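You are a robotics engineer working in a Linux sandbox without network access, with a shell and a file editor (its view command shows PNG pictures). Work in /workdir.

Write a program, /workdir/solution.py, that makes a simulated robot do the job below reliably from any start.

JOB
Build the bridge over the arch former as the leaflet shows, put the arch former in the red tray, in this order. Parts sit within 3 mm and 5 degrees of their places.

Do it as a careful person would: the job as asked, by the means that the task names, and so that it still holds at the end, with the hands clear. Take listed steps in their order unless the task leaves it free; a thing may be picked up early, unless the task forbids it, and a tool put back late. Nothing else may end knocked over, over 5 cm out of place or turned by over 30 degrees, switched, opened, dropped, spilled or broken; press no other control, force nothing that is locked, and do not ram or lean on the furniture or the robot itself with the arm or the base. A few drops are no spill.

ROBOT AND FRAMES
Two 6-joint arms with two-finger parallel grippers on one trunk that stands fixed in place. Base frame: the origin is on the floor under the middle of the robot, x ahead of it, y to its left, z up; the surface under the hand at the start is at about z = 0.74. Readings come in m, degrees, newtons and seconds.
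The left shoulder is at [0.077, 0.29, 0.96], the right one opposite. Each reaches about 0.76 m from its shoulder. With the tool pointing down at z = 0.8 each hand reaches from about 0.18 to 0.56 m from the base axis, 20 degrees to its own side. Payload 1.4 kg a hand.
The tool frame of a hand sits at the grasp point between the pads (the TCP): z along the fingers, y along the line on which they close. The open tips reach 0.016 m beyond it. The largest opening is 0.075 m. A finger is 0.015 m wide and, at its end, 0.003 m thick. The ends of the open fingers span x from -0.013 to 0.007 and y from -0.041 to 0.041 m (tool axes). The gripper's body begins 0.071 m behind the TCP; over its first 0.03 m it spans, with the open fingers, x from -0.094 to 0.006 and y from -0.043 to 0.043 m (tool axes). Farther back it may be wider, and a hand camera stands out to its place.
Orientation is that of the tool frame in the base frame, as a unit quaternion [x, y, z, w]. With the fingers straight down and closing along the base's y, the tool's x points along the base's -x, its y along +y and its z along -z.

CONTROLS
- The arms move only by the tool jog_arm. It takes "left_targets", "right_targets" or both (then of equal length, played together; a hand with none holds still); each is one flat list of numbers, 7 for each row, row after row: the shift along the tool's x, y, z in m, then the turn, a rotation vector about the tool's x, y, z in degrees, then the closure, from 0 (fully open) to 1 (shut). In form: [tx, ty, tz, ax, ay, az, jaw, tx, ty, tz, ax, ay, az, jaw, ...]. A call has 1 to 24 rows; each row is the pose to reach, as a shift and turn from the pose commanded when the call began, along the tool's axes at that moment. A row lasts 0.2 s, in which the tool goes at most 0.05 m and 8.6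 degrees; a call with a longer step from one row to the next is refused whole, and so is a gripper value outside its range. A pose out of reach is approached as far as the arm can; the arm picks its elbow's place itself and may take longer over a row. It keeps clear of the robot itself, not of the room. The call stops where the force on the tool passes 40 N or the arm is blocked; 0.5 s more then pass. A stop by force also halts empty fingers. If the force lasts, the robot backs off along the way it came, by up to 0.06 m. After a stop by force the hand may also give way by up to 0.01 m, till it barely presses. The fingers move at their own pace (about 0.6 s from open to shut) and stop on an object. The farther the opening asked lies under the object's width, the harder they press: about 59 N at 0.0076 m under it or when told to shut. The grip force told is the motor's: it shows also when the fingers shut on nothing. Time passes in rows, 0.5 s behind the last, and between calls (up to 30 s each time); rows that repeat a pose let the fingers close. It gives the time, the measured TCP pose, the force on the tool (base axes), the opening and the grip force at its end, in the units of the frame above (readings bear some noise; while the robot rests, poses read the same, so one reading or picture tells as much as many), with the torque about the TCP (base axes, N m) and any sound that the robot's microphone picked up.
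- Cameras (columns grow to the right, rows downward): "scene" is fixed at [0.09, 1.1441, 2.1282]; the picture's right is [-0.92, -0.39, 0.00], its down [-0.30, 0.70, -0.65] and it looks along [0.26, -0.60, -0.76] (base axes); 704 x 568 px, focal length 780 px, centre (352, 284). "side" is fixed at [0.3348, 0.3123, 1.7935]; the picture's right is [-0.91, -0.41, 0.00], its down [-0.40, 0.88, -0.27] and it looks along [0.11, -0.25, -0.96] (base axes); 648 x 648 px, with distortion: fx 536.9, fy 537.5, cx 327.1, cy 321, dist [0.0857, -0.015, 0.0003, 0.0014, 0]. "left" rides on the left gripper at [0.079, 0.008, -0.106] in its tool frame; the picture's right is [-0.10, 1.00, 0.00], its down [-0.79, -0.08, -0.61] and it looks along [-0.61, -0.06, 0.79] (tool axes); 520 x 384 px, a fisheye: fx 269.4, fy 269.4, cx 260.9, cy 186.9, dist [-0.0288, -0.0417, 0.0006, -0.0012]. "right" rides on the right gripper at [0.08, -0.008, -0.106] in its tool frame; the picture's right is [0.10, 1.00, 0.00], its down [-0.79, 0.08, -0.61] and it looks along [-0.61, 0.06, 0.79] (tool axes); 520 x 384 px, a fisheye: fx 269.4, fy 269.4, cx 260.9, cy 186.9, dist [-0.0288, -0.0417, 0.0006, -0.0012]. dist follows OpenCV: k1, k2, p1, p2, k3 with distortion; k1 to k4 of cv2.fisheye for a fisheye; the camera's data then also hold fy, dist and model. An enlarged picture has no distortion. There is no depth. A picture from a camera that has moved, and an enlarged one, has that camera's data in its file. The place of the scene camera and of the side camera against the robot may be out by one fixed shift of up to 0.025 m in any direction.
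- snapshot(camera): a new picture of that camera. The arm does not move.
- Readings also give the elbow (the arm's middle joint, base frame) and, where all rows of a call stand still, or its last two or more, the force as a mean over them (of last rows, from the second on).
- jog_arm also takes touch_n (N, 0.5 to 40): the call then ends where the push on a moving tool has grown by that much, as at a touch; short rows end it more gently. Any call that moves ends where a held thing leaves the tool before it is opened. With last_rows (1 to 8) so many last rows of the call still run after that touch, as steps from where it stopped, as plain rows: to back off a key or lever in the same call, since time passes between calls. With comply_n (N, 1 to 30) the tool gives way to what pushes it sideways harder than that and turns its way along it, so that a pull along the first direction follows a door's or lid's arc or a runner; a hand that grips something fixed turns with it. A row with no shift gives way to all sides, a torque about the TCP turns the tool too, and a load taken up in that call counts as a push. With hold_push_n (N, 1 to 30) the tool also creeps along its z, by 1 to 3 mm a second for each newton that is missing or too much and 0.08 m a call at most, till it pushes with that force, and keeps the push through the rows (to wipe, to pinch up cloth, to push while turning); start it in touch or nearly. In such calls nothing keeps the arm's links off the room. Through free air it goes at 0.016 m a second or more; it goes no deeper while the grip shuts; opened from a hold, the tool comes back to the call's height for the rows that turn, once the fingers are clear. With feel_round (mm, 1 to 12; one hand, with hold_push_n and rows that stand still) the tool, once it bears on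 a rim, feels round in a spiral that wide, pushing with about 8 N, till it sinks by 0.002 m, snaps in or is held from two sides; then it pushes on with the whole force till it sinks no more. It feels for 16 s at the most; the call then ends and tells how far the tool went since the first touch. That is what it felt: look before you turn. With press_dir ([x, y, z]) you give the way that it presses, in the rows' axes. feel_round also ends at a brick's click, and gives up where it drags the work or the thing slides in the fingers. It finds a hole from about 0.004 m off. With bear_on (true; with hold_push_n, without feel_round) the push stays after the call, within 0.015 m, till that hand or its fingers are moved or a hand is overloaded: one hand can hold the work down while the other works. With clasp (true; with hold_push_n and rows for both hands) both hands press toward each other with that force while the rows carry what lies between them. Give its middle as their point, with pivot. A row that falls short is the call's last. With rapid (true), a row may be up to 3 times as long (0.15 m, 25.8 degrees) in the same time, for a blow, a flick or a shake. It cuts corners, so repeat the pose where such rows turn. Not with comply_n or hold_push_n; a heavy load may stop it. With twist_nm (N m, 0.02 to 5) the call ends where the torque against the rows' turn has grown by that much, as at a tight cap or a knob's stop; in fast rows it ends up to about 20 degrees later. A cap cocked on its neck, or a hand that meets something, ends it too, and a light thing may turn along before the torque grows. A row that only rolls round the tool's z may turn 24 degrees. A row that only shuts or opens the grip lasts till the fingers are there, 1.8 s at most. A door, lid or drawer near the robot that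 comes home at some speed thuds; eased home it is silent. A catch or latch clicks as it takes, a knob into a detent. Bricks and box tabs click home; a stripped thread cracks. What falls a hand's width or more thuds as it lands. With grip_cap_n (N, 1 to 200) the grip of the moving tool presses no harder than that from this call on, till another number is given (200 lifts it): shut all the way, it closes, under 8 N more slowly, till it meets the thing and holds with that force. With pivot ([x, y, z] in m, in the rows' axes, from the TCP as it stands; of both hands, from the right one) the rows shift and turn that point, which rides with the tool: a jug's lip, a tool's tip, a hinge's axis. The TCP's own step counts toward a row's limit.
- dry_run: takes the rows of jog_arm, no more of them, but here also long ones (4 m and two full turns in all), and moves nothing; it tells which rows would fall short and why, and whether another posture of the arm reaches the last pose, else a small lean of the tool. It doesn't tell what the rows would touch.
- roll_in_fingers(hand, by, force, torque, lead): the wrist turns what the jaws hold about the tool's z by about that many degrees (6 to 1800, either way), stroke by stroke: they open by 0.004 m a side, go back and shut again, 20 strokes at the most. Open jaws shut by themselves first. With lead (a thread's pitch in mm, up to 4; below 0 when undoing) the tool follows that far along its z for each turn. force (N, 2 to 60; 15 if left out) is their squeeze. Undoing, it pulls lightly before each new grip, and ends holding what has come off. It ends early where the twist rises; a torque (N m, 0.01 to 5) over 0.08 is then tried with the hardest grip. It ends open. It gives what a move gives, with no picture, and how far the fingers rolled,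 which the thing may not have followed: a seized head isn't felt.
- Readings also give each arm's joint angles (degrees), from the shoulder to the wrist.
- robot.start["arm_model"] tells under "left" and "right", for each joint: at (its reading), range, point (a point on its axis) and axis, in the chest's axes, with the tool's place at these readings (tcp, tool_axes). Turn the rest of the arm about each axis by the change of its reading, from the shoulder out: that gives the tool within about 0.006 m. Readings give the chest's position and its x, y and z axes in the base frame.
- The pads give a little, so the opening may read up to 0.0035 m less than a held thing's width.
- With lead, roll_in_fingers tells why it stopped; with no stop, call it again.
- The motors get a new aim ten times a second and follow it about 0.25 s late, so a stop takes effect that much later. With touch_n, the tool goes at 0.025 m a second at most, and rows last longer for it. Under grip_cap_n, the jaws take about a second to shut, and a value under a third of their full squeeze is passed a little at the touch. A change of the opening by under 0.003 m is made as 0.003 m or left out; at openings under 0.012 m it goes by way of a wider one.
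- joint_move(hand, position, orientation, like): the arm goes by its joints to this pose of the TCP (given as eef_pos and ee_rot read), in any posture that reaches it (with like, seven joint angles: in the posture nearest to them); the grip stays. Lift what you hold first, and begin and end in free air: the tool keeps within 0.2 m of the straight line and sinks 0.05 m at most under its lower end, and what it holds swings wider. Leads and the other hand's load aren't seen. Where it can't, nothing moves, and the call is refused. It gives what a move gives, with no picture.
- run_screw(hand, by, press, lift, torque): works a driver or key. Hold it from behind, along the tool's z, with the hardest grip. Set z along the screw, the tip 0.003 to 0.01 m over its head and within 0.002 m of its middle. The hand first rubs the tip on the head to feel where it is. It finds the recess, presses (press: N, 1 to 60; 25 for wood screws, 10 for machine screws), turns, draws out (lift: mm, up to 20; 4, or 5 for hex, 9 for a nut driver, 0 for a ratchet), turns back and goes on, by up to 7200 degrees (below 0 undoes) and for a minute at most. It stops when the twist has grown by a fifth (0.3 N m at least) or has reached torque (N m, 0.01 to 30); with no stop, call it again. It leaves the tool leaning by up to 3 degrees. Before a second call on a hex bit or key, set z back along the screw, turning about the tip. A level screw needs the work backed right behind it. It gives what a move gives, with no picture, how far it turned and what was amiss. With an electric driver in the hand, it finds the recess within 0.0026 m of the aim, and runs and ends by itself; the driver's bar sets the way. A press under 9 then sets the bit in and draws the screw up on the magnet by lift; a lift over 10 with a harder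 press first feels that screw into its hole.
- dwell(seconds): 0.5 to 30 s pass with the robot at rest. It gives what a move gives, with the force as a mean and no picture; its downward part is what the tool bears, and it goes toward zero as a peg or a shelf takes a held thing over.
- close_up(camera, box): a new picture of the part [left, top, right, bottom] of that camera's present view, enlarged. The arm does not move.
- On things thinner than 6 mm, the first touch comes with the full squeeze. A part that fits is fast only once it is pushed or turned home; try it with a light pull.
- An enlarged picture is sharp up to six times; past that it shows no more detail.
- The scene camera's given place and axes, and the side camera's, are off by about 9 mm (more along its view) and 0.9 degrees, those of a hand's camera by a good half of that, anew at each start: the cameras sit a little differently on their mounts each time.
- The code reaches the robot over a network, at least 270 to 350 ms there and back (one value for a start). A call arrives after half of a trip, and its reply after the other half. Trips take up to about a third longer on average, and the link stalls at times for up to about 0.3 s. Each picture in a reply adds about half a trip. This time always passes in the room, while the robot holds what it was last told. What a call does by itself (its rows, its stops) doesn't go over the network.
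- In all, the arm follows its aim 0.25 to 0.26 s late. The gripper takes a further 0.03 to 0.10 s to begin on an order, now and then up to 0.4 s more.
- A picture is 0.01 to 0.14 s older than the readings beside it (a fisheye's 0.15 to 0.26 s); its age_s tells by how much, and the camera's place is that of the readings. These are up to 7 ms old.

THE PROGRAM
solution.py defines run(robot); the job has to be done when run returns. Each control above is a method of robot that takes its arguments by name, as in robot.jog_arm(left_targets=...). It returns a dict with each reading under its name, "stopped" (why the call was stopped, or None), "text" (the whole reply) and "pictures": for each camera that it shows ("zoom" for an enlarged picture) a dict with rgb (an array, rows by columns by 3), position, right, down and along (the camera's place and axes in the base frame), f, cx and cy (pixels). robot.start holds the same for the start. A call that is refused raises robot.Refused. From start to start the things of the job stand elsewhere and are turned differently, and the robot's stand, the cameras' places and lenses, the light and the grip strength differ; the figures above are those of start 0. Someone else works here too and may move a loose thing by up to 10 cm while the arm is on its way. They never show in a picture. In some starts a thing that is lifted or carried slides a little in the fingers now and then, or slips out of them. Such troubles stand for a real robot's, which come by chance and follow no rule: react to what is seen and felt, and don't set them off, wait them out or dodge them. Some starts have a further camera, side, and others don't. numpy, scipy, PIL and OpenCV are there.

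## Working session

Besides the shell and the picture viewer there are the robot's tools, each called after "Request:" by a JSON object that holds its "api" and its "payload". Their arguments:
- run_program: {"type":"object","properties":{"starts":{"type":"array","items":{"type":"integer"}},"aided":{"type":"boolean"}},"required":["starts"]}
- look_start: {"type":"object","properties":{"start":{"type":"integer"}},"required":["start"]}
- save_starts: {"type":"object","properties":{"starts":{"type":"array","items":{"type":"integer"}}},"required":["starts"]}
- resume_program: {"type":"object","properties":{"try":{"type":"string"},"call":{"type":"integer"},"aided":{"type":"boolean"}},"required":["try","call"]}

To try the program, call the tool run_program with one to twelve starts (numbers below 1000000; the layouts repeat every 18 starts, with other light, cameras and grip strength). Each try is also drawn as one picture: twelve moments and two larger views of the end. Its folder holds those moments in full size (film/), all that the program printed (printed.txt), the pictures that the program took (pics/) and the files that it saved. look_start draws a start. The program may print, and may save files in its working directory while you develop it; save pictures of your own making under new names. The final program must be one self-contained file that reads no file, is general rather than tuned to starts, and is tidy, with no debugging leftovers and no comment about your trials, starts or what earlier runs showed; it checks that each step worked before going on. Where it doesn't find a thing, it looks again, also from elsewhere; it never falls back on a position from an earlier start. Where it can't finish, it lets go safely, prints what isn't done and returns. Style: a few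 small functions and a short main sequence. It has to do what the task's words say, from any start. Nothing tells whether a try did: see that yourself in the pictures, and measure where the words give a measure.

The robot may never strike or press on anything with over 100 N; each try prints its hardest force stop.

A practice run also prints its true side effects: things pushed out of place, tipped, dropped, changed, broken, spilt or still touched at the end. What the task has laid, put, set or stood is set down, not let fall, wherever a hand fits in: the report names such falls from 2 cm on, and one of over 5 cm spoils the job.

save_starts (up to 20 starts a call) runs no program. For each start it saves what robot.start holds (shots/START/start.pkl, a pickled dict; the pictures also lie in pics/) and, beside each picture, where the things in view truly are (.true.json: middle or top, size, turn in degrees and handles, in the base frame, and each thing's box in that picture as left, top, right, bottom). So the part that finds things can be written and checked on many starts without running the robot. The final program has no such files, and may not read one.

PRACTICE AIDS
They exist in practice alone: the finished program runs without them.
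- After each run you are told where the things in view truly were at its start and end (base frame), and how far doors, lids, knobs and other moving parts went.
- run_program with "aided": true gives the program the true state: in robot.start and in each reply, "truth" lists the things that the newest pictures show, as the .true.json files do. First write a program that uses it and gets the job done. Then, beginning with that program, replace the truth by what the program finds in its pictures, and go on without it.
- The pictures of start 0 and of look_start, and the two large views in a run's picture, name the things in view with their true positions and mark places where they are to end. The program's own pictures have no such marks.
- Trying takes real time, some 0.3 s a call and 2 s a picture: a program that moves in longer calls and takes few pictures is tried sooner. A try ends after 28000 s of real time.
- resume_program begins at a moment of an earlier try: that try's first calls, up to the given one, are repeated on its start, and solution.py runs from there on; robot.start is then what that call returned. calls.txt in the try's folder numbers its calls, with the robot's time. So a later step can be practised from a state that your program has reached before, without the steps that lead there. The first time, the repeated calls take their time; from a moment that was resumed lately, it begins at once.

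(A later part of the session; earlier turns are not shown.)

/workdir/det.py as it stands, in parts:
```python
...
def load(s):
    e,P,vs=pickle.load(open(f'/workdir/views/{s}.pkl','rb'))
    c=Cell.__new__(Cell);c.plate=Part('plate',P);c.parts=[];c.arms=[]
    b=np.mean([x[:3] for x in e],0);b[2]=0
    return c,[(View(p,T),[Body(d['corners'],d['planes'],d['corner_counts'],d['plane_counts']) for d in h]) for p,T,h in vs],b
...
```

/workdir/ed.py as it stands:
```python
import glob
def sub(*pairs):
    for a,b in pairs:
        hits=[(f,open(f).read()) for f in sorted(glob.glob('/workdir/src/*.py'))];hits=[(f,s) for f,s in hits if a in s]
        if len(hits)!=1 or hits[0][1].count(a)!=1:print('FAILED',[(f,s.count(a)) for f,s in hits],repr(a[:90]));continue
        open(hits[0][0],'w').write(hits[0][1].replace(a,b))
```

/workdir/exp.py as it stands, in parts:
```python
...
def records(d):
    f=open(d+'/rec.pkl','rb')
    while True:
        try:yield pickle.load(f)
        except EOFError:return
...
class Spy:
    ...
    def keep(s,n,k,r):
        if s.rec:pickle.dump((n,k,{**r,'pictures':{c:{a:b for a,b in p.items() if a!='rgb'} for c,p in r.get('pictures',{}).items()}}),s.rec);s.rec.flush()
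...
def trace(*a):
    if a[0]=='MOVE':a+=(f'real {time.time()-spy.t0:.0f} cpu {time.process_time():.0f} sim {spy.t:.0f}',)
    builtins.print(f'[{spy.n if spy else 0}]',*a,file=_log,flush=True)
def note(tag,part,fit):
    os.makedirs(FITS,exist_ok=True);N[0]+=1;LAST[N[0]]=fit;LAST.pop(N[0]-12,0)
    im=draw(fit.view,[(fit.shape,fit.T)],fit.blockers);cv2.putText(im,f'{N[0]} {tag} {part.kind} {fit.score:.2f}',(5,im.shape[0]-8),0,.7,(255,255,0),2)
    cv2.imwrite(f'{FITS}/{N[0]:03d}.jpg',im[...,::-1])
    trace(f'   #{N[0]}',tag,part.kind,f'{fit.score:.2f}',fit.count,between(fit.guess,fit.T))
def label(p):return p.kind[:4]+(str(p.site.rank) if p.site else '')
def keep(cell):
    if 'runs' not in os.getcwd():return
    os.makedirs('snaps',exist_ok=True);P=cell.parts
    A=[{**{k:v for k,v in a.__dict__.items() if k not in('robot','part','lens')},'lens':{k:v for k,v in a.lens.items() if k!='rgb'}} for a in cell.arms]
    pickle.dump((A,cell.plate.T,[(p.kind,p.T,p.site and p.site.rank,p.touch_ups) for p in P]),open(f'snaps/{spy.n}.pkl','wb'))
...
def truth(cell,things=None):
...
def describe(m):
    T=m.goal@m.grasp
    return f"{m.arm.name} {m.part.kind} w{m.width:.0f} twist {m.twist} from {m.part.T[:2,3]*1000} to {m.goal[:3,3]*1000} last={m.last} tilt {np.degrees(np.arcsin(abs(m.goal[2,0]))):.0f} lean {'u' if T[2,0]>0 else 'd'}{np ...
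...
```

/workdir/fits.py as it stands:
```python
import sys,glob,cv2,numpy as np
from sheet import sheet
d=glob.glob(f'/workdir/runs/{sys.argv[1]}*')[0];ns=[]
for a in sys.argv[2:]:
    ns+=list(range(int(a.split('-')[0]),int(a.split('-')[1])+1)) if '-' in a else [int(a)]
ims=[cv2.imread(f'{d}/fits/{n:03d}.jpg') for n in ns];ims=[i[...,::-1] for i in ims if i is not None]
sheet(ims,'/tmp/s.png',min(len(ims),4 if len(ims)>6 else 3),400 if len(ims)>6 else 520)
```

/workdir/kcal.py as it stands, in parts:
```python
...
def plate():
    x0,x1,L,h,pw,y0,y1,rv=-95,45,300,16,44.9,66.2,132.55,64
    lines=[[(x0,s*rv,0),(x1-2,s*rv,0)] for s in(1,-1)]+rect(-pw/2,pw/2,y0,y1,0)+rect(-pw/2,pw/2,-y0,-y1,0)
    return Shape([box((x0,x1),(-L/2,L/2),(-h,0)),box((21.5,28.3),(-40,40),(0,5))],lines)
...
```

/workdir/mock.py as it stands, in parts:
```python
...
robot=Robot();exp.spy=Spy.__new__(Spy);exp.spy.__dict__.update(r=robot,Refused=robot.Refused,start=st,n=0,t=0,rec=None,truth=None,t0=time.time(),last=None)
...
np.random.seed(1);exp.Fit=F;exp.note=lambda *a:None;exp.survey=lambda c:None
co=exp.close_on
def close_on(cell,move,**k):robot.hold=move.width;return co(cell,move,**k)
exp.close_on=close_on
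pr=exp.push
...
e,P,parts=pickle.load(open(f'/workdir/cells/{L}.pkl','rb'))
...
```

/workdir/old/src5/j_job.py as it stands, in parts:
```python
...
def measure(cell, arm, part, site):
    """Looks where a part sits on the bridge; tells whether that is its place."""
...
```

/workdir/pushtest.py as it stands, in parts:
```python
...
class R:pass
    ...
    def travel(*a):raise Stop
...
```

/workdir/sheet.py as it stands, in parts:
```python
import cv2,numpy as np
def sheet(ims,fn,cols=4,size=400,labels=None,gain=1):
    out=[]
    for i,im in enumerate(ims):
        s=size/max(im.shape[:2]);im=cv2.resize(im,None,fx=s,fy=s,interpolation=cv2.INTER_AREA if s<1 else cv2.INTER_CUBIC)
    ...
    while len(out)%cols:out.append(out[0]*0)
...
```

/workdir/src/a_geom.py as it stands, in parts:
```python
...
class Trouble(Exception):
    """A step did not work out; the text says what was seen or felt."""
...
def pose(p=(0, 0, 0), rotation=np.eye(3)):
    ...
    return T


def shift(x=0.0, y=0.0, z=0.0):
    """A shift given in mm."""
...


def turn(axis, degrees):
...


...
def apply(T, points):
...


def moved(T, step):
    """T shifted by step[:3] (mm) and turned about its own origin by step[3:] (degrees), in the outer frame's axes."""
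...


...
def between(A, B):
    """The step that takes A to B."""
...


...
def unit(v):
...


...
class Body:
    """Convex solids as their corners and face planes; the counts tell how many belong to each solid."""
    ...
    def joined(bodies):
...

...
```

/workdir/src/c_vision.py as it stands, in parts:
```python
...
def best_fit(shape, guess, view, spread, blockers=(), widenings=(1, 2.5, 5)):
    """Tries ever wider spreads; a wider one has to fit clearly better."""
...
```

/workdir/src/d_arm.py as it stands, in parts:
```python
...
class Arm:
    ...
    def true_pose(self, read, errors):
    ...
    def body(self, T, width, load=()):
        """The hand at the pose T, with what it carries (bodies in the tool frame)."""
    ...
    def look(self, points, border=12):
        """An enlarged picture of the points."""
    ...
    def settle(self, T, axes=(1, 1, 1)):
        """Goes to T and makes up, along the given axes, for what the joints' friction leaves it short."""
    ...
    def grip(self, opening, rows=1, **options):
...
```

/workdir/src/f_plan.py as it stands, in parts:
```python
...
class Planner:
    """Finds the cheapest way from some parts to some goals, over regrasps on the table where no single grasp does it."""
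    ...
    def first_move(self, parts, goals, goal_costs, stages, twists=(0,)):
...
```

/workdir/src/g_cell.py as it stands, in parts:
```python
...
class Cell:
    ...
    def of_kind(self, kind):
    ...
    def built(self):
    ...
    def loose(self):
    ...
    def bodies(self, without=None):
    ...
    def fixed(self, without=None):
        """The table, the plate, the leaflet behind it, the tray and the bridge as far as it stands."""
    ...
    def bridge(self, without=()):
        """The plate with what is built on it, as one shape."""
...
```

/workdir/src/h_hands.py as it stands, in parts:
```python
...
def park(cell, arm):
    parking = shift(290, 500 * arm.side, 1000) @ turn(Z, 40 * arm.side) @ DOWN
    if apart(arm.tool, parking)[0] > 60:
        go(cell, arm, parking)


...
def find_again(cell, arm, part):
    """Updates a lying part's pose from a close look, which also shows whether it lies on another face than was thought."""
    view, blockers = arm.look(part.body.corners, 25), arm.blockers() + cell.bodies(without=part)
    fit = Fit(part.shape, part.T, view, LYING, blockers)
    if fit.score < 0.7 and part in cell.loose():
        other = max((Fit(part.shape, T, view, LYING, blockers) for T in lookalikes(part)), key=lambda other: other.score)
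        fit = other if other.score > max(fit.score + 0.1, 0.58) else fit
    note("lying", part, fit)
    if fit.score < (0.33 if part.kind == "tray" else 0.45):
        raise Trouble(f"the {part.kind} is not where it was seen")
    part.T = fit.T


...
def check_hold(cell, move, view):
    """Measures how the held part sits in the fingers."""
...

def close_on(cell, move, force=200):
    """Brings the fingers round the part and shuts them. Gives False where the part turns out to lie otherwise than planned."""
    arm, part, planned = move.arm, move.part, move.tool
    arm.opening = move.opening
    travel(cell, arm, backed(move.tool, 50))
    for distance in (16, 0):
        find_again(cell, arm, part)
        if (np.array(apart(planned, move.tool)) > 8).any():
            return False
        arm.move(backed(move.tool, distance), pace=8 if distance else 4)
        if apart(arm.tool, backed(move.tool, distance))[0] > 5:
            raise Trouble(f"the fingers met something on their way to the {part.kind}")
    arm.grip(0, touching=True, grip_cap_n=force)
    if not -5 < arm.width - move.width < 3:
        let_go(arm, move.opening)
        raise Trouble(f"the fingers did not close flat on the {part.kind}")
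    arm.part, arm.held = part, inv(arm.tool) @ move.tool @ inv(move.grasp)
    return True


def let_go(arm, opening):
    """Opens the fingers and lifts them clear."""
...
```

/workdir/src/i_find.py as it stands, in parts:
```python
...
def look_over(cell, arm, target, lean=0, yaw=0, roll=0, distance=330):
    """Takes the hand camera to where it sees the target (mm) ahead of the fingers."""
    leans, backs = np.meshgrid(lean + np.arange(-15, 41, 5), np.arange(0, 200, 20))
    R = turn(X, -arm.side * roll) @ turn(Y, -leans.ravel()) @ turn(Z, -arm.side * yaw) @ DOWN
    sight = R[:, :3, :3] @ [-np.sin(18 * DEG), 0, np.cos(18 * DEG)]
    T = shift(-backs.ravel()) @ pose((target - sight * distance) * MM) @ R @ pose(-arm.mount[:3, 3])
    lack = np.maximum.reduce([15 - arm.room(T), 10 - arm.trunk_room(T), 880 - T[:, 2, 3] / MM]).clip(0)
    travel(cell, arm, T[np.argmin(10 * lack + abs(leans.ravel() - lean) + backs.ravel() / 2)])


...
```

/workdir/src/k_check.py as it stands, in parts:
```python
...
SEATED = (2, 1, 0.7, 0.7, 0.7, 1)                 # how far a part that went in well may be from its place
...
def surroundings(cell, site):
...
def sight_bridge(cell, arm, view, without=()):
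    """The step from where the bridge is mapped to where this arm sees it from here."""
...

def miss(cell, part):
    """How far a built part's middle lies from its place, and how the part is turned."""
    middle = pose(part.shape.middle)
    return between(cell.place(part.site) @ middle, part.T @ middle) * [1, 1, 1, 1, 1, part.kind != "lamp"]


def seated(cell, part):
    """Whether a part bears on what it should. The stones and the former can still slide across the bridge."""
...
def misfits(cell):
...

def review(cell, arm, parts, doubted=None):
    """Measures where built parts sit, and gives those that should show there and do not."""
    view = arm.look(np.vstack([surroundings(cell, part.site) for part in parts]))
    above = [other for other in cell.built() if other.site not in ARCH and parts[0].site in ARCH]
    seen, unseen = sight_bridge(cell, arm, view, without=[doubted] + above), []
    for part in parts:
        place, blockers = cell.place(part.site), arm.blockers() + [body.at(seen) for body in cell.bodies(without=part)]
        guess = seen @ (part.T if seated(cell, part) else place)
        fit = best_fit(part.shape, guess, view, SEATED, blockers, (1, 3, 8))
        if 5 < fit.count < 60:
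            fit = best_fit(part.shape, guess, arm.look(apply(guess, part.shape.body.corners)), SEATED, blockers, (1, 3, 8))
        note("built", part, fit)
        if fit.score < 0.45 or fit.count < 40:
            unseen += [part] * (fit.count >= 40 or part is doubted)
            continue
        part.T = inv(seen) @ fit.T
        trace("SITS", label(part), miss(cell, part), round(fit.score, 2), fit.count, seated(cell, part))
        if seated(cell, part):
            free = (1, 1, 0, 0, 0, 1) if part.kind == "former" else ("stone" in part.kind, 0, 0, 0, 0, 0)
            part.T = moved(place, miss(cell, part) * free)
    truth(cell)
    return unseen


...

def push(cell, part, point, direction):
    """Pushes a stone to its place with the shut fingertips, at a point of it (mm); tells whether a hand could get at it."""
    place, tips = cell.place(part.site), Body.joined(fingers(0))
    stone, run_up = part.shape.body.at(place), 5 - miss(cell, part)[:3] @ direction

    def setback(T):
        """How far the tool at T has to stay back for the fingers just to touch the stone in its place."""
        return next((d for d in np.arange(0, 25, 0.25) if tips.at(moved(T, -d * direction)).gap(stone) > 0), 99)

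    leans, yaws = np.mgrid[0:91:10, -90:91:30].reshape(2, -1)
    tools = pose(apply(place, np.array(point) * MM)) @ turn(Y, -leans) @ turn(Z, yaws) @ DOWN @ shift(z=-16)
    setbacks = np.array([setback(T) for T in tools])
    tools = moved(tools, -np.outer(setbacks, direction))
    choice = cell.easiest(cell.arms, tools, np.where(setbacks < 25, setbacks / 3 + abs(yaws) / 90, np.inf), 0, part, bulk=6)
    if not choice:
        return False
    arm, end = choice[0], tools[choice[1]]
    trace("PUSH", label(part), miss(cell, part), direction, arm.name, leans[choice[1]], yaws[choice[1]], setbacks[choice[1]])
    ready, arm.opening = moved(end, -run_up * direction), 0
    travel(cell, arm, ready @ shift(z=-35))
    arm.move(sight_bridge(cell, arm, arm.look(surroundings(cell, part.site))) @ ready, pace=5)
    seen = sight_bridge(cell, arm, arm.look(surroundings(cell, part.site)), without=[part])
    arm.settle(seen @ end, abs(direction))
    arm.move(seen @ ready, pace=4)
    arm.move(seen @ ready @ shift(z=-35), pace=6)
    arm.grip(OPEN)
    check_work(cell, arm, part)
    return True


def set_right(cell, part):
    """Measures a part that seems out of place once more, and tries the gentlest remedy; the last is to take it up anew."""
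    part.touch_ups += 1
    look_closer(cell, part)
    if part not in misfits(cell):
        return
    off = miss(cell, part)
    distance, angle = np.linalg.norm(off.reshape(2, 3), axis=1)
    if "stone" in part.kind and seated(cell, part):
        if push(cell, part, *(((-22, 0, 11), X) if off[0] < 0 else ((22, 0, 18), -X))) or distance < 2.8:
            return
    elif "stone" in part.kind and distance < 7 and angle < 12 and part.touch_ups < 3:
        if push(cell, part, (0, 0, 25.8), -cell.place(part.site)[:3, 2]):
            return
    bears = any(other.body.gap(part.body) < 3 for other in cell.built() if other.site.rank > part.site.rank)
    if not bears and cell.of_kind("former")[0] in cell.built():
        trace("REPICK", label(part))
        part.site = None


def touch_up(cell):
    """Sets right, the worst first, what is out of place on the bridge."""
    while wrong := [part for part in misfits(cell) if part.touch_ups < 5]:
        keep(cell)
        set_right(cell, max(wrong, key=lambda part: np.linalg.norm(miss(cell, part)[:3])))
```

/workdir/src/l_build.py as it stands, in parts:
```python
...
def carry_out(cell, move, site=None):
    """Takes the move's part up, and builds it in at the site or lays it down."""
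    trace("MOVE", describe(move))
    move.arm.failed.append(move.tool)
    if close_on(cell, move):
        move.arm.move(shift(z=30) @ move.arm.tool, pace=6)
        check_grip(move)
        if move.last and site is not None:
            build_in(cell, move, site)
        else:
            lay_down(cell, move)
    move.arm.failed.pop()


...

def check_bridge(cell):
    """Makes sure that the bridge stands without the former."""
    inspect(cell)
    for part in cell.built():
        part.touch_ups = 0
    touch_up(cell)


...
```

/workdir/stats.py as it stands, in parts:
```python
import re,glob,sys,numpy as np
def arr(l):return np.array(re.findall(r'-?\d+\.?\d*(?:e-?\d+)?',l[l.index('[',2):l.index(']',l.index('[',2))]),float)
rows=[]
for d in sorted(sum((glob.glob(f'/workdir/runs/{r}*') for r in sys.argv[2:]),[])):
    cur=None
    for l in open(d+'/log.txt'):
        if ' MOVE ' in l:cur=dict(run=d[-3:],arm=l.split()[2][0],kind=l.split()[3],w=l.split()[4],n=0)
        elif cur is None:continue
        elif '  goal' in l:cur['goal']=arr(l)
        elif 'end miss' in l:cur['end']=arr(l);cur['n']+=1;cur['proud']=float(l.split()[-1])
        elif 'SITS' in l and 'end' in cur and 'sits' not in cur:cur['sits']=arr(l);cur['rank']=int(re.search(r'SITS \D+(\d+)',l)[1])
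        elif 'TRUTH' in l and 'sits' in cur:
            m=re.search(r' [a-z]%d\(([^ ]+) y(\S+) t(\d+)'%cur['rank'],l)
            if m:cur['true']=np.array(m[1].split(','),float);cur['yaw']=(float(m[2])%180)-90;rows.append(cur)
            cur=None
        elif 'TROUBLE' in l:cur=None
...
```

```bash
cd /workdir; for r in 026 027 028; do echo == $r; cut -c1-190 runs/${r}_start109/printed.txt | head -22; done
```

```text
== 026
right former w22 twist 0 from [535.74  24.64] to [ 548.77 -299.55  743.29] last=True tilt 0 lean d36 [-83.02   0.    22.77]
open -1/30(y1 t0.0 w-90.0) -1/39 0/57 1/69 -1/74 0/69 -1/58 0/39 lag [ 0.27  0.25  1.07 -0.08 -0.02 -0.  ] w 37.7
shut -1/30(y1 t0.0 w-90.0) -1/39 0/57 1/69 -1/74 0/69 -1/58 0/39 lag [ 0.41  0.93 -0.08  0.1  -0.35 -0.03] w 22.0
force None
 3 -2/30(y0 t0.0 w-90.0) -1/39 0/57 1/69 -1/74 0/69 -1/58 0/39 lag [ 1.62  0.15 -0.22  0.13 -0.3   0.11] w 22.0
 6 -4/30(y0 t0.0 w-90.0) -1/39 0/57 1/69 -1/74 0/69 -1/58 0/39 lag [ 2.3   0.05 -0.22 -0.02 -0.39  0.01] w 21.8
10 -7/30(y-1 t0.0 w-90.0) -1/39 0/58 1/70 -2/74 -1/69 -1/58 0/39 lag [ 2.66 -0.39  0.11 -0.05 -0.3   0.13] w 21.8
15 -11/30(y-1 t0.0 w-90.0) -1/39 0/58 0/70 -3/74 -1/69 -1/58 0/39 lag [ 3.95 -0.44 -0.28 -0.08 -0.52  0.  ] w 21.8
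20 -17/30(y-1 t0.0 w-90.0) -2/39 -1/58 -2/70 -6/74 -3/69 -1/57 0/39 lag [ 3.12 -0.51  0.08 -0.05 -0.44 -0.01] w 21.8
26 -23/31(y-1 t0.0 w-90.0) -2/39 -1/58 -4/70 -7/74 -5/69 -1/57 0/39 lag [ 3.1  -0.97  0.56 -0.05 -0.38  0.08] w 21.8
32 -28/30(y-2 t0.0 w-90.0) -2/39 -2/58 -5/70 -8/74 -6/69 -1/57 0/39 lag [ 3.96 -1.06  0.18  0.03 -0.41  0.08] w 21.8
45 -42/30(y-2 t0.0 w-90.0) -2/39 -2/58 -6/70 -10/74 -7/69 -1/57 0/39 lag [ 2.83 -0.88  0.48  0.01 -0.43  0.13] w 21.8
60 -56/30(y-2 t0.0 w-90.0) -2/39 -2/58 -7/70 -11/74 -8/69 -1/57 0/39 lag [ 3.25 -0.87  0.45  0.01 -0.48  0.07] w 21.8
== 027
right former w22 twist 0 from [535.74  24.64] to [ 548.77 -299.55  743.29] last=True tilt 0 lean d36 [-83.02   0.    22.77]
shut -1/30(y1 t0.0 w-90.0) -1/39 0/57 1/69 -1/74 0/69 -1/58 0/39 lag [ 1.35  0.77  0.47  0.09 -0.33 -0.16] w 21.8
force None
55 -56/30(y1 t0.0 w-90.0) -1/39 0/57 1/70 -1/74 0/69 -1/58 0/39 lag [ 2.74  0.56  1.2   0.23 -0.75 -0.17] w 21.8
== 028
right former w22 twist 0 from [535.74  24.64] to [ 548.77 -299.55  743.29] last=True tilt 0 lean d36 [-83.02   0.    22.77]
shut -1/30(y1 t0.0 w-90.0) -1/39 0/57 1/69 -1/74 0/69 -1/58 0/39 lag [ 1.13 -0.18 -0.1  -0.13  0.06 -0.25] w 21.8
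force None
32 0 0 0 -29/30(y-1 t0.0 w-90.0) -1/39 0/58 1/70 -2/74 0/69 -1/58 0/39 lag [ 3.71 -0.37  0.12 -0.01 -0.69 -0.03] w 21.8
-3 0 0 0 -1/31(y2 t0.0 w-90.0) -1/39 0/57 1/69 0/74 1/70 0/58 0/39 lag [-1.47 -0.82  0.01 -0.19  0.31 -0.24] w 21.8
32 -2 0 1 -32/30(y-2 t0.0 w-90.0) -2/39 -6/58 -19/70 -22/74 -20/69 -1/57 0/39 lag [ 1.46 -0.22  0.42  0.   -0.05  0.04] w 21.8
-3 0 0 1 -1/31(y1 t1.0 w-90.0) -2/39 3/57 4/69 2/74 4/70 11/58 0/39 lag [-1.6  -1.02  1.26 -0.16  0.47 -0.11] w 21.8
32 2 0 1 -30/30(y2 t0.0 w-90.0) -2/39 3/57 1/69 -1/74 1/70 11/58 0/39 lag [ 2.71  0.02  0.54 -0.02 -0.25 -0.16] w 21.8
-3 0 0 1 0/31(y0 t1.0 w-90.0) -2/39 5/57 4/70 2/74 4/70 12/57 0/39 lag [-0.32 -1.73  0.8  -0.24  0.36 -0.13] w 21.8
32 0 2 1 -32/31(y0 t1.0 w-90.0) -2/39 4/58 4/70 1/74 4/69 12/57 0/39 lag [ 0.83 -0.03 -0.21 -0.09  0.27  0.02] w 21.8
-3 0 0 1 0/31(y2 t1.0 w-90.0) 0/39 10/59 155/-3 25/68 30/72 94/6 1/39 lag [-0.34 -0.6   0.79 -0.26  0.41 -0.25] w 21.8
32 0 -2 1 -28/30(y0 t0.0 w-90.0) -1/40 155/-3 6/22 74/-3 130/-3 -1/38 85/-2 lag [ 4.79 -0.19  2.05  0.05 -0.52  0.08] w 21.8
-3 0 0 1 -26/30(y1 t0.0 w-90.0) -1/40 155/-3 8/22 74/-3 130/-3 0/38 85/-2 lag [-13.58  -2.4   -3.7   -0.43   3.45   0.5 ] w 22.1
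32 0 -2 0 -42/31(y-1 t1.0 w-90.0) -1/39 155/-3 8/22 74/-3 130/-3 -2/36 85/-2 lag [ 2.06 -0.71 -0.72 -0.05 -0.17 -0.12] w 21.8
-3 0 0 1 -26/31(y1 t0.0 w-90.0) -1/39 155/-3 8/22 74/-3 19/25 130/-3 85/-2 lag [-10.58  -2.29  -4.06  -0.23   2.61   0.39] w 22.0
32 2 0 0 -45/32(y1 t2.0 w-90.0) 0/39 155/-3 8/22 74/-3 19/25 130/-3 85/-2 lag [ 0.85 -0.86 -0.76 -0.07 -0.03 -0.09] w 21.8
-3 0 0 1 -34/30(y-1 t0.0 w-83.0) 0/39 155/-3 8/22 74/-3 19/25 130/-3 85/-2 lag [-16.08  -7.28  -4.98  -1.97   4.02   1.61] w 23.7
32 -2 0 0 -47/32(y-3 t1.0 w-90.0) 0/39 155/-3 8/22 74/-3 19/25 130/-3 85/-2 lag [ 1.95 -0.26 -1.31 -0.04  0.23  0.12] w 21.8
```

```bash
cd /workdir; python3 fits.py 030_start109 192 193 57 59 88 89 230 33 53 30 54 36
```

```text
(no output)
```

View /tmp/s.png

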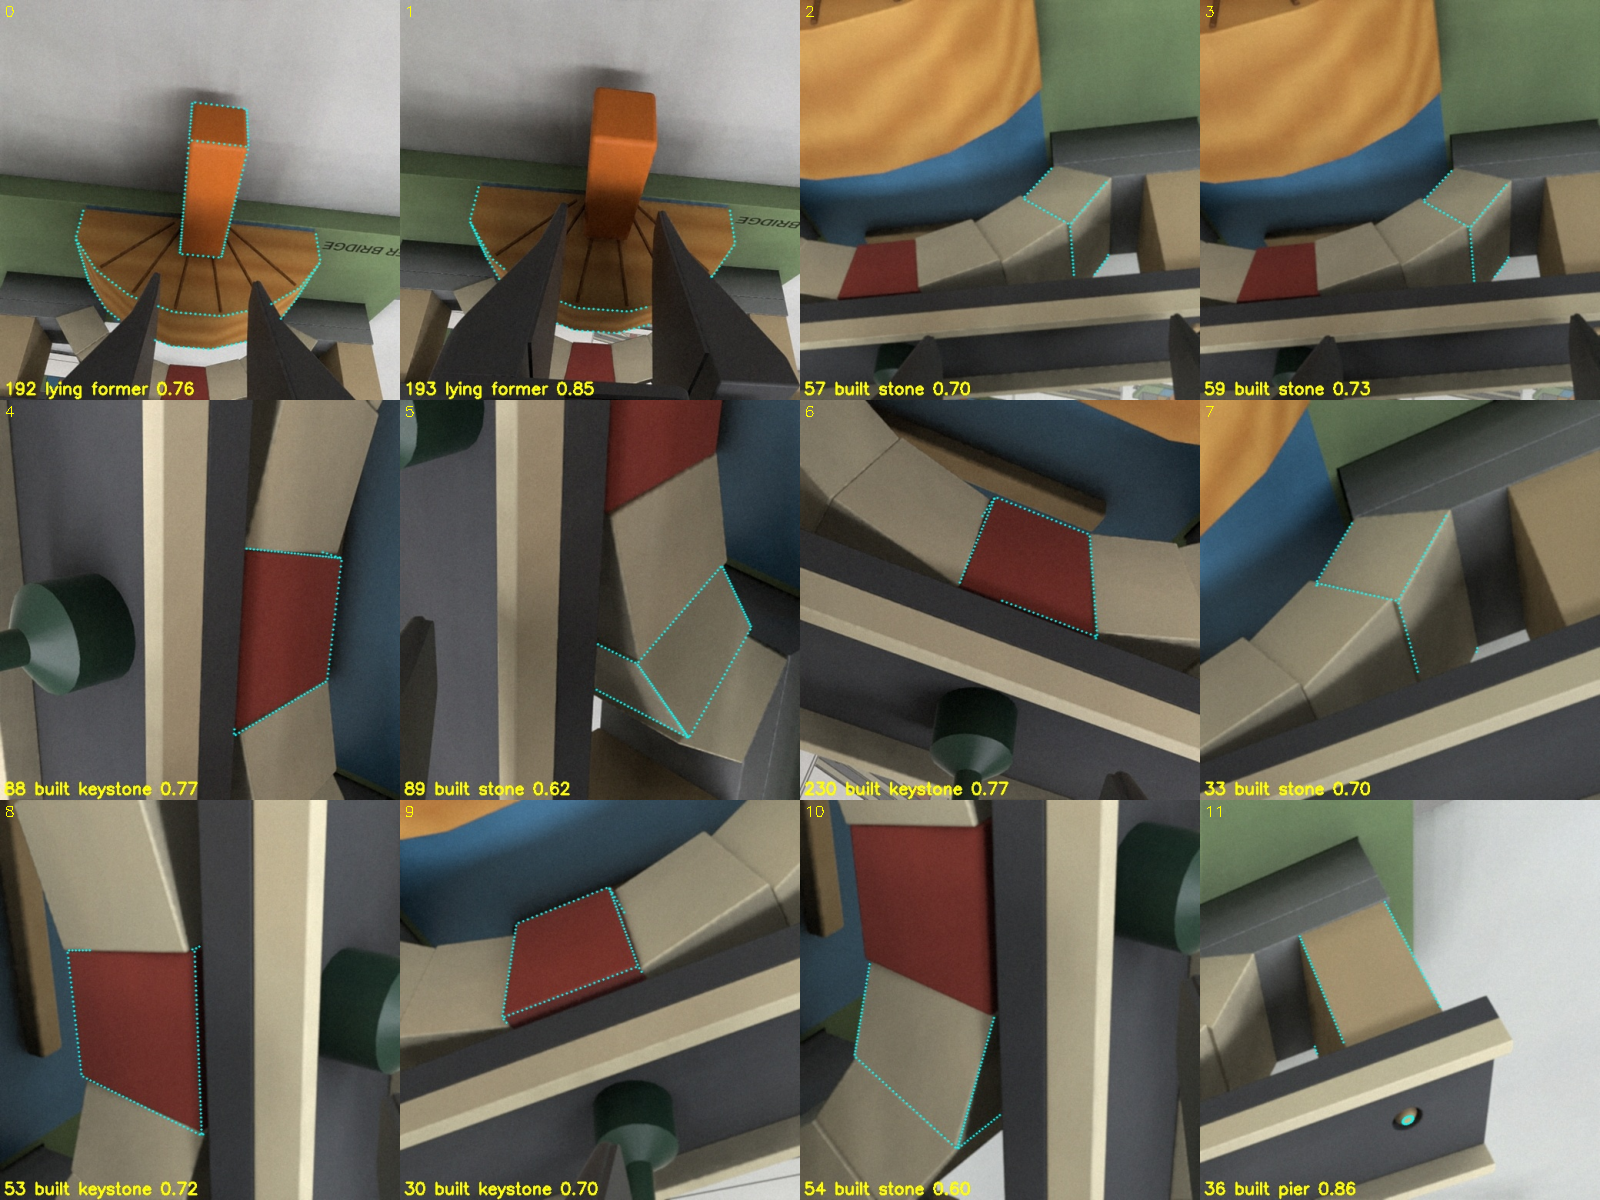

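```bash
cd /workdir; python3 - <<'E'
from exp import *
st=pickle.load(open('shots/1/start.pkl','rb'))
print([j['range'] for j in (st['arm_model']['left']['joints'] if 'joints' in st['arm_model']['left'] else st['arm_model']['left'])] if 1 else 0)
mx=np.full(7,-999.);mn=-mx
for d in _g.glob('runs/025*')+_g.glob('runs/030*'):
    for n,k,r in records(d):
        for h in('left','right'):
            q=r.get(h+'_joint angles')
            if q is not None:mx=np.maximum(mx,q);mn=np.minimum(mn,q)
print(mn,mx)
for i,(n,k,r) in enumerate(records('runs/030_start109')):
    if 821<=i+466<=827:print(i+466,n,list(k)[:1],r.get('left_joint angles'),r.get('right_joint angles'),[l for l in r['text'].split('\n') if not l.startswith(('left_','right_','chest','time'))][:2])
E
```

```text
Traceback (most recent call last):
  File "<stdin>", line 3, in <module>
TypeError: string indices must be integers, not 'str'
```

```bash
cd /workdir; python3 - <<'E'
from exp import *
st=pickle.load(open('shots/1/start.pkl','rb'))
import re
print(re.findall(r"'range': \[[^\]]*\]",str(st['arm_model']['left'])))
mx=np.full(7,-999.);mn=-mx
for d in _g.glob('runs/025*')+_g.glob('runs/030*'):
    for n,k,r in records(d):
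        for h in('left','right'):
            q=r.get(h+'_joint angles')
            if q is not None:mx=np.maximum(mx,q);mn=np.minimum(mn,q)
print(mn,mx)
for i,(n,k,r) in enumerate(records('runs/030_start109')):
    if 821<=i+466<=827:print(i+466,n,list(k)[:1],r.get('left_joint angles'),r.get('right_joint angles'),[l for l in r['text'].split('\n') if not l.startswith(('left_','right_','chest','time'))][:2])
E
```

```text
["'range': [[-148.0, 173.0]"]Traceback (most recent call last):
  File "<stdin>", line 6, in <module>
NameError: name '_g' is not defined
```

```bash
cd /workdir; python3 - <<'E'
from exp import *
import glob
st=pickle.load(open('shots/1/start.pkl','rb'))
print(st['arm_model']['left']['range'])
mx=np.full(7,-999.);mn=-mx
for d in glob.glob('runs/025*')+glob.glob('runs/030*'):
    for n,k,r in records(d):
        for h in('left','right'):
            q=r.get(h+'_joint angles')
            if q is not None:mx=np.maximum(mx,q);mn=np.minimum(mn,q)
print(mn,mx)
for i,(n,k,r) in enumerate(records('runs/030_start109')):
    if 821<=i+466<=827:print(i+466,n,list(k)[:1],r.get('left_joint angles'),r.get('right_joint angles'),[l for l in r['text'].split('\n') if not l.startswith(('left_','right_','chest','time'))][:2])
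E
```

```text
[[-148.0, 173.0], [-88.0, 118.0], [0.0, 0.0], [2.0, 175.0], [-88.0, 88.0], [2.0, 178.0], [-118.0, 118.0]]
[ -68.3   -4.1    0.    26.2  -73.6   27.4 -114. ] [ 64.1  79.    0.  170.4  88.  149.4 117.1]
821 close_up ['camera'] None None ['1.65 times; it has an f, cx and cy of its own']
822 jog_arm ['left_targets'] [-47.2, 18.9, 0.0, 69.4, 85.4, 91.3, -5.7] [47.3, 48.7, 0.0, 77.1, 37.1, 106.6, 47.7] ["left joints allow a turn about the tool's z of: [110.0, -130.0]"]
823 jog_arm ['left_targets'] [-47.2, 18.9, 0.0, 69.4, 85.4, 91.3, -5.7] [47.3, 48.7, 0.0, 77.1, 37.1, 106.6, 47.7] ["left joints allow a turn about the tool's z of: [110.0, -130.0]"]
824 jog_arm ['right_targets'] [-47.2, 18.9, 0.0, 69.4, 85.4, 91.3, -5.7] [47.2, 46.5, 0.0, 74.2, 42.3, 106.5, 47.6] ["right joints allow a turn about the tool's z of: [70.0, -170.0]"]
825 jog_arm ['right_targets'] [-47.2, 18.9, 0.0, 69.4, 85.4, 91.3, -5.7] [47.2, 46.5, 0.0, 74.1, 42.5, 106.5, 47.6] ["right joints allow a turn about the tool's z of: [70.0, -170.0]"]
826 jog_arm ['right_targets'] [-47.2, 18.9, 0.0, 69.3, 85.4, 91.3, -5.7] [-38.7, 13.3, 0.0, 84.6, 83.0, 88.7, 4.8] ["right joints allow a turn about the tool's z of: [120.0, -130.0]"]
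827 jog_arm ['left_targets'] [31.5, 27.0, 0.0, 79.7, 47.5, 102.9, 16.5] [-38.7, 13.3, 0.0, 84.6, 83.0, 88.7, 4.8] ["left joints allow a turn about the tool's z of: [140.0, -100.0]"]
```

```bash
cd /workdir; python3 - <<'E'
from ed import sub
import re
s=open('src/k_check.py').read()
a=s.index('def review(');b=s.index('def push(')
s=s[:a]+'''def measure(cell, arm, parts, doubted=None):
    """How far built parts show from their places; None for one that should show there and does not."""
    view = arm.look(np.vstack([surroundings(cell, part.site) for part in parts]))
    above = [other for other in cell.built() if other.site not in ARCH and parts[0].site in ARCH]
    seen, misses = sight_bridge(cell, arm, view, without=[doubted] + above), {}
    for part in parts:
        blockers = arm.blockers() + [body.at(seen) for body in cell.bodies(without=part)]
        guess = seen @ (part.T if seated(cell, part) else cell.place(part.site))
        fit = best_fit(part.shape, guess, view, SEATED, blockers, (1, 3, 8))
        if 5 < fit.count < 60:
            fit = best_fit(part.shape, guess, arm.look(apply(guess, part.shape.body.corners)), SEATED, blockers, (1, 3, 8))
        note("built", part, fit)
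        if fit.count >= 40 or part is doubted:
            misses[part] = miss(cell, part, inv(seen) @ fit.T) if fit.count >= 40 and fit.score >= 0.45 else None
            trace("SITS", label(part), misses[part], round(fit.score, 2), fit.count)
    truth(cell)
    return misses


def record(cell, part, off):
    """Puts a measured part on the map. One that is seated keeps only the offsets that it is free to have."""
    place, middle = cell.place(part.site), pose(part.shape.middle)
    part.T = moved(place @ middle, off) @ inv(middle)
    if seated(cell, part):
        part.T = moved(place, off * ((1, 1, 0, 0, 0, 1) if part.kind == "former" else ("stone" in part.kind, 0, 0, 0, 0, 0)))


def look_closer(cell, part):
    """Measures a built part from three sides, as one picture hardly tells its distance; forgets it where it does not show."""
    arm, weights, misses = cell.arms[0 if part.middle[1] > 0 else 1], [], []
    for lean, yaw, roll in ((5, 0, 0), (45, 0, 0), (15, 50, 25)):
        look_over(cell, arm, part.middle / MM, lean, yaw, roll, distance=220)
        if (off := measure(cell, arm, [part], part)[part]) is not None:
            sight = np.r_[unit(part.middle - (arm.tool @ arm.mount)[:3, 3]), 0, 0, 0]
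            weights.append(np.eye(6) - 0.98 * np.outer(sight, sight))
            misses.append(off)
    if misses:
        trace("FUSED", label(part), np.linalg.solve(sum(weights), sum(map(np.dot, weights, misses))), len(misses))
        record(cell, part, np.linalg.solve(sum(weights), sum(map(np.dot, weights, misses))))
    else:
        trace("LOST", label(part))
        cell.parts.remove(part)


def review(cell, arm, parts, doubted=None):
    """Measures built parts from where the hand is, and looks closer at those that seem amiss."""
    for part, off in measure(cell, arm, parts, doubted).items():
        if off is not None:
            record(cell, part, off)
        if off is None or part in misfits(cell):
            look_closer(cell, part)


def check_work(cell, arm, part):
    """Measures a part that the hand has just left, and the stones beside it."""
    near = [other for other in cell.built() if "stone" in other.kind and 0 < np.linalg.norm(other.middle - part.middle) < 40 * MM]
    review(cell, arm, [part] + near, part)


def inspect(cell):
    """Measures all that is built, the arch and what stands above it, each half with the arm on its side."""
    for arm, sites in itertools.product(cell.arms, (ARCH, SITES[len(ARCH):])):
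        if parts := [part for part in cell.built() if part.site in sites and part.site.T[1, 3] * arm.side >= 0]:
            look_over(cell, arm, apply(cell.plate.T, np.array([0, 55 * arm.side, 60]) * MM) / MM, 15, 15, distance=250)
            review(cell, arm, parts)


'''+s[b:]
a=s.index('def set_right(')
s=s[:a]+'''def set_right(cell, part):
    """Tries the gentlest remedy for a part that is out of place; the last is to take it up anew. Tells whether there was one."""
    off = miss(cell, part)
    distance, angle = np.linalg.norm(off.reshape(2, 3), axis=1)
    if "stone" in part.kind and seated(cell, part):
        if push(cell, part, *(((-22, 0, 11), X) if off[0] < 0 else ((22, 0, 18), -X))):
            return True
    elif "stone" in part.kind and distance < 7 and angle < 12 and part.touch_ups < 3:
        if push(cell, part, (0, 0, 25.8), -cell.place(part.site)[:3, 2]):
            return True
    bears = any(other.body.gap(part.body) < 3 for other in cell.built() if other.site.rank > part.site.rank)
    if bears or cell.of_kind("former")[0] not in cell.built() or seated(cell, part) and distance < 2.8:
        return False
    trace("REPICK", label(part))
    part.site = None
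    return True


def touch_up(cell):
    """Sets right, the worst first, what is out of place on the bridge."""
    while wrong := [part for part in misfits(cell) if part.touch_ups < 4]:
        keep(cell)
        part = max(wrong, key=lambda part: np.linalg.norm(miss(cell, part)[:3]))
        part.touch_ups += 1
        if not set_right(cell, part):
            part.touch_ups = 4
'''
open('src/k_check.py','w').write(s)
sub(('''def miss(cell, part):
    """How far a built part's middle lies from its place, and how the part is turned."""
    middle = pose(part.shape.middle)
    return between(cell.place(part.site) @ middle, part.T @ middle) *''','''def miss(cell, part, T=None):
    """How far a built part's middle lies from its place, and how the part is turned."""
    middle = pose(part.shape.middle)
    return between(cell.place(part.site) @ middle, (part.T if T is None else T) @ middle) *'''),
('''fit = other if other.score > max(fit.score + 0.1, 0.58) else fit''','''fit = other if other.score > max(fit.score + 0.1, 0.58) and other.count > 0.75 * fit.count else fit'''),
('''shift(290, 500 * arm.side, 1000) @ turn(Z, 40 * arm.side) @ DOWN''','''shift(300, 510 * arm.side, 1000) @ turn(Z, 40 * arm.side) @ turn(Y, -15) @ DOWN'''),
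('''def close_on(cell, move, force=200):
    """Brings the fingers round the part and shuts them. Gives False''','''def reach_round(cell, move):
    """Brings the open fingers round the part. Gives False'''),
('''on their way to the {part.kind}")
    arm.grip(0, touching=True, grip_cap_n=force)''','''on their way to the {part.kind}")
    return True


def take_hold(move, force=200):
    arm, part = move.arm, move.part
    arm.grip(0, touching=True, grip_cap_n=force)'''),
('''move.tool @ inv(move.grasp)
    return True
''','''move.tool @ inv(move.grasp)
'''),
('''    if close_on(cell, move):
''','''    if reach_round(cell, move):
        take_hold(move)
'''),
('''    travel(cell, arm, T[np.argmin(10 * lack + abs(leans.ravel() - lean) + backs.ravel() / 2)])
''','''    things = Body.joined([TABLE] + cell.bodies())
    T = T[np.argsort(10 * lack + abs(leans.ravel() - lean) + backs.ravel() / 2)]
    travel(cell, arm, next((tool for tool in T if arm.body(tool, OPEN).gap(things) > 25), T[0]))
'''),
)
s=open('src/l_build.py').read()
a=s.index('DRAW = ');b=s.index('def check_bridge(')
s=s[:a]+'''DRAWN = 68.0                     # mm that the former is slid out from under the arch


def slide_former(cell, move, y):
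    """Pulls the held former out in short steps. It brushes the stones unless it keeps the y at which it was seen at rest."""
    arm, former = move.arm, move.part
    for count in range(25):
        view = arm.look(surroundings(cell, former.site))
        seen = sight_bridge(cell, arm, view, without=[former])
        check_hold(cell, move, view)
        off = between(seen @ cell.place(former.site), former.T)
        trace("DRAW", off, between(arm.aim, arm.read)[:3])
        truth(cell)
        if off[0] < 8 - DRAWN:
            return
        length = min(count, 4) if off[0] > -42 else DRAWN + off[0]
        arm.move(shift(-length, 0.8 * (y - off[1])) @ arm.true_pose(arm.aim, arm.errors), pace=4, touching=True)
    raise Trouble("the former does not come out")


def draw_out(cell):
    """Slides the former out by its handle, with a grip so light that it stays flat on the plate."""
    former = cell.of_kind("former")[0]
    keep(cell)
    if former.site is None:
        return
    planner = Planner(cell.arms, cell.fixed(without=former), cell.loose())
    move = planner.first_move([former], cell.place(former.site) @ shift([-DRAWN]), np.zeros(1), np.zeros((0, 4, 4)))
    if not move or not reach_round(cell, move):
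        raise Trouble("the fingers do not get round the former's handle")
    trace("MOVE", describe(move), move.grasp[:3, 3] / MM)
    arm, former.touch_ups = move.arm, former.touch_ups + 1
    seen = sight_bridge(cell, arm, arm.look(surroundings(cell, former.site)), without=[former])
    find_again(cell, arm, former)
    rest = between(seen @ cell.place(former.site), former.T)
    trace("REST", rest)
    arm.settle(move.tool, Y)
    take_hold(move, force=2 + 3 * former.touch_ups)
    try:
        slide_former(cell, move, rest[1])
    finally:
        let_go(arm, move.opening)
    former.site = None
    find_again(cell, arm, former)


'''+s[b:]
open('src/l_build.py','w').write(s)
m=open('mock.py').read()
m=m.replace('''co=exp.close_on
def close_on(cell,move,**k):robot.hold=move.width;return co(cell,move,**k)
exp.close_on=close_on''','''co=exp.take_hold
def take_hold(move,**k):robot.hold=move.width;return co(move,**k)
exp.take_hold=take_hold''')
open('mock.py','w').write(m)
E
export OMP_NUM_THREADS=1 OPENBLAS_NUM_THREADS=1; (python3 mock.py 1 | tail -4 | cut -c1-200) & (python3 mock.py 6 3 | grep -v 'goal\|MOVE' | cut -c1-200| tail -32); wait
```

```text
[351] STEP 5
[351] MOVE right former w22 twist 0 from [468.85  24.19] to [ 563.09 -323.76  743.25] last=True tilt 0 lean d24 real 37 cpu 37 sim 497
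The bridge stands and the former lies in the tray.
calls 372 pics 126 rows 2624 cpu 38.595891831 True
[4] STEP 1
NO PUSH ston3 [-1. -0. -0.]
[186] PUSH ston5 [-2.5  0.   0.   0.   0.   0. ] [1. 0. 0.] left 40 -90 2.5
[209] PUSH ston5 [-2.13  0.    0.    0.    0.    0.  ] [1. 0. 0.] left 40 -90 2.5
[232] PUSH ston5 [-2.45  0.    0.    0.    0.    0.  ] [1. 0. 0.] left 40 -90 2.5
[321] PUSH ston8 [ 0.4   0.34  3.28 -0.    2.67 -0.  ] [-0.   -0.31 -0.95] left 40 -60 2.5
[361] PUSH ston8 [-2.5  0.   0.   0.   0.   0. ] [1. 0. 0.] left 50 90 2.0
[382] PUSH keys9 [2.74 0.   0.   0.   0.   0.  ] [-1. -0. -0.] left 40 90 13.0
[403] PUSH keys9 [5.21 0.   0.   0.   0.   0.  ] [-1. -0. -0.] left 50 0 18.75
[418] PUSH keys9 [5.18 0.   0.   0.   0.   0.  ] [-1. -0. -0.] left 50 0 18.75
[439] PUSH keys9 [5.18 0.   0.   0.   0.   0.  ] [-1. -0. -0.] left 50 0 18.75
[477] PUSH ston4 [-2.09  0.    0.    0.    0.    0.  ] [1. 0. 0.] left 30 60 5.25
[493] STEP 2
NO PUSH ston6 [-1. -0. -0.]
[605] STEP 3
[647] STEP 4
[676] STEP 5
The bridge stands and the former lies in the tray.
calls 697 pics 260 rows 4831 cpu 91.193296154 True
```

```bash
cd /workdir; python3 - <<'E'
from ed import sub
sub(('np.where(setbacks < 25, setbacks / 3','np.where(setbacks < 14, setbacks / 3'),('np.arange(0, 25, 0.25)','np.arange(0, 14, 0.25)'))
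E
echo '{"109":{"snap":"025_start109/snaps/466.pkl","step":3}}' > resume.json
cat > dr.sh <<'E'
#!/bin/bash
# dr.sh RUN : compact pull log
for d in runs/$1*; do echo "== $d"; sed -n '/STEP 3/,$p' $d/log.txt | python3 -c "
import sys,re
o=''
for l in sys.stdin:
    if 'REST' in l:print(l.strip()[:70])
    elif 'DRAW' in l:v=re.findall(r'-?\d+\.?\d*',l[l.index('DRAW'):]);o=f'{float(v[0]):.0f}/{float(v[1]):.1f} lag {float(v[6]):.1f}'
    elif 'TRUTH' in l and o:
        t={m[0]:m[1].split(',') for m in re.findall(r' [a-z](\d+)\(([^ ]+)',l)}
        print('  ',o,'y',t.get('0',['','?'])[1],'|',*[t.get(k,['?'])[0] for k in('3','5','7','9','8','6','4')]);o=''
    elif re.search('FUSED|PUSH|TROUBLE|LOST|STOP|END|CRASH',l):print(l.strip()[:150])
    if 'TRUTH' in l:last=l
print(re.sub(r' y-?\d+ t\d+','',last).strip())
"; done
E
chmod +x dr.sh
```

```text
(no output)
```

Request:
{"api": "resume_program", "payload": {"try": "025_start109", "call": 466, "aided": true}}

```text
start 109: the program ran to its end; ended at 1320 s after 139 calls; force stops 0; side effects: none; picture: runs/031_start109/film.png
truly, at the start (base frame, m): abutment block middle [0.347, -0.221, 0.764], turned -14.0 degrees; abutment block middle [0.307, -0.306, 0.764], turned 24.0 degrees; arch stone middle [0.387, -0.024, 0.753], turned -62.0 degrees; arch stone middle [0.388, 0.077, 0.753], turned 10.0 degrees; arch stone middle [0.334, 0.392, 0.753], turned -173.0 degrees; arch stone middle [0.379, 0.325, 0.753], turned 21.0 degrees; arch stone middle [0.608, 0.218, 0.753], turned 175.0 degrees; arch stone middle [0.341, 0.238, 0.753], turned -147.0 degrees; keystone middle [0.536, 0.415, 0.753], turned 86.0 degrees; bridge pier middle [0.396, -0.142, 0.772], turned 23.0 degrees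; bridge pier middle [0.46, -0.125, 0.772], turned 9.0 degrees; road deck middle [0.316, 0.033, 0.749], turned -91.0 degrees; model lamp post middle [0.417, -0.263, 0.77], turned 70.0 degrees; arch former middle [0.533, 0.114, 0.786], turned -10.0 degrees; red tray top [0.54, -0.285, 0.744], turned -90.0 degrees; red tray middle [0.54, -0.285, 0.752], turned -90.0 degrees
truly, at the end (base frame, m): abutment block middle [0.53, -0.05, 0.774], turned -90.0 degrees; abutment block middle [0.53, 0.15, 0.774], turned 90.0 degrees; arch stone middle [0.529, -0.02, 0.795], turned 90.0 degrees; arch stone middle [0.53, -0.001, 0.813], turned 90.0 degrees; arch stone middle [0.53, 0.122, 0.795], turned -90.0 degrees; arch stone middle [0.529, 0.101, 0.813], turned -90.0 degrees; arch stone middle [0.529, 0.077, 0.825], turned -90.0 degrees; arch stone middle [0.53, 0.023, 0.825], turned -90.0 degrees; keystone middle [0.528, 0.05, 0.829], turned -90.0 degrees; bridge pier middle [0.53, 0.168, 0.822], turned 90.0 degrees; bridge pier middle [0.53, -0.067, 0.822], turned -90.0 degrees; road deck middle [0.531, 0.051, 0.854], turned 90.0 degrees; model lamp post middle [0.531, 0.051, 0.884], turned 107.0 degrees; arch former middle [0.525, -0.278, 0.774], turned -120.0 degrees; red tray top [0.54, -0.285, 0.744], turned -90.0 degrees; red tray middle [0.54, -0.285, 0.752], turned -90.0 degrees
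The bridge stands and the former lies in the tray.
```

```bash
cd /workdir; ./dr.sh 031
```

```text
== runs/031_start109
[474] REST [ 0.62  0.33 -0.27 -0.1  -0.14  0.  ]
   1/0.5 lag 1.2 y 0.0 | -1 0 1 -1 0 -1 0
   1/0.5 lag 1.1 y 1.0 | -1 0 1 -1 0 -1 0
   1/0.5 lag 1.3 y 1.0 | -1 0 1 -1 0 -1 0
   1/0.6 lag 2.2 y 1.0 | -1 0 1 -1 0 -1 0
   -3/1.6 lag 2.3 y 2.0 | -1 0 1 -2 -1 -1 0
   -5/1.8 lag 3.7 y 1.0 | -1 0 1 -2 -1 -1 0
   -10/1.2 lag 2.9 y 1.0 | -1 0 1 -2 -1 -1 0
   -12/0.8 lag 4.1 y 0.0 | -1 0 1 -2 -1 -1 0
   -17/0.7 lag 3.5 y 0.0 | -1 0 1 -2 -1 -1 0
   -21/0.2 lag 3.3 y -1.0 | -1 0 1 -2 -1 -1 0
   -25/0.1 lag 3.0 y -1.0 | -1 0 0 -3 -2 -1 0
   -29/0.1 lag 2.7 y ? | -1 0 0 -3 -2 -1 0
   -33/-0.1 lag 3.0 y ? | -1 0 0 -3 -2 -1 0
   -35/-0.0 lag 4.6 y ? | -1 0 0 -3 -2 -1 0
   -39/0.5 lag 3.3 y ? | -1 0 0 -3 -2 -1 0
   -42/0.7 lag 4.2 y ? | -1 0 0 -3 -2 -1 0
   -69/0.1 lag 2.3 y ? | -1 0 0 -3 -2 -1 0
[527] FUSED keys9 [-2.24 -0.12 -0.38 -0.    1.02  0.07] 3
[534] FUSED ston4 [ 0.61  1.22  0.45  0.1   0.32 -0.22] 3
[554] FUSED keys9 [-3.26  0.14  0.38  0.07  1.23  0.23] 3
[559] PUSH keys9 [-3.26  0.    0.    0.    0.    0.  ] [1. 0. 0.] left 40 -90 2.5
[581] FUSED keys9 [-1.76  0.24 -0.14 -0.11  0.05  0.09] 3
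[604] END [] real 494 cpu 31
[605] TRUTH a1(0,0.5,0.2) a2(0,-0.5,0.2) s3(-1,-0.1,0.8) s4(0,2.1,0.8) s5(0,-0.2,-0.3) s6(-1,0.2,-0.3) s7(0,-0.3,-0.6) s8(-1,0.3,-0.6) k9(-2,0.0,-0.8) p10(0,0.6,0.4) p11(0,0.4,0.4) d12(1,1.0,-0.1) l13(1,1.0,0.0)
```

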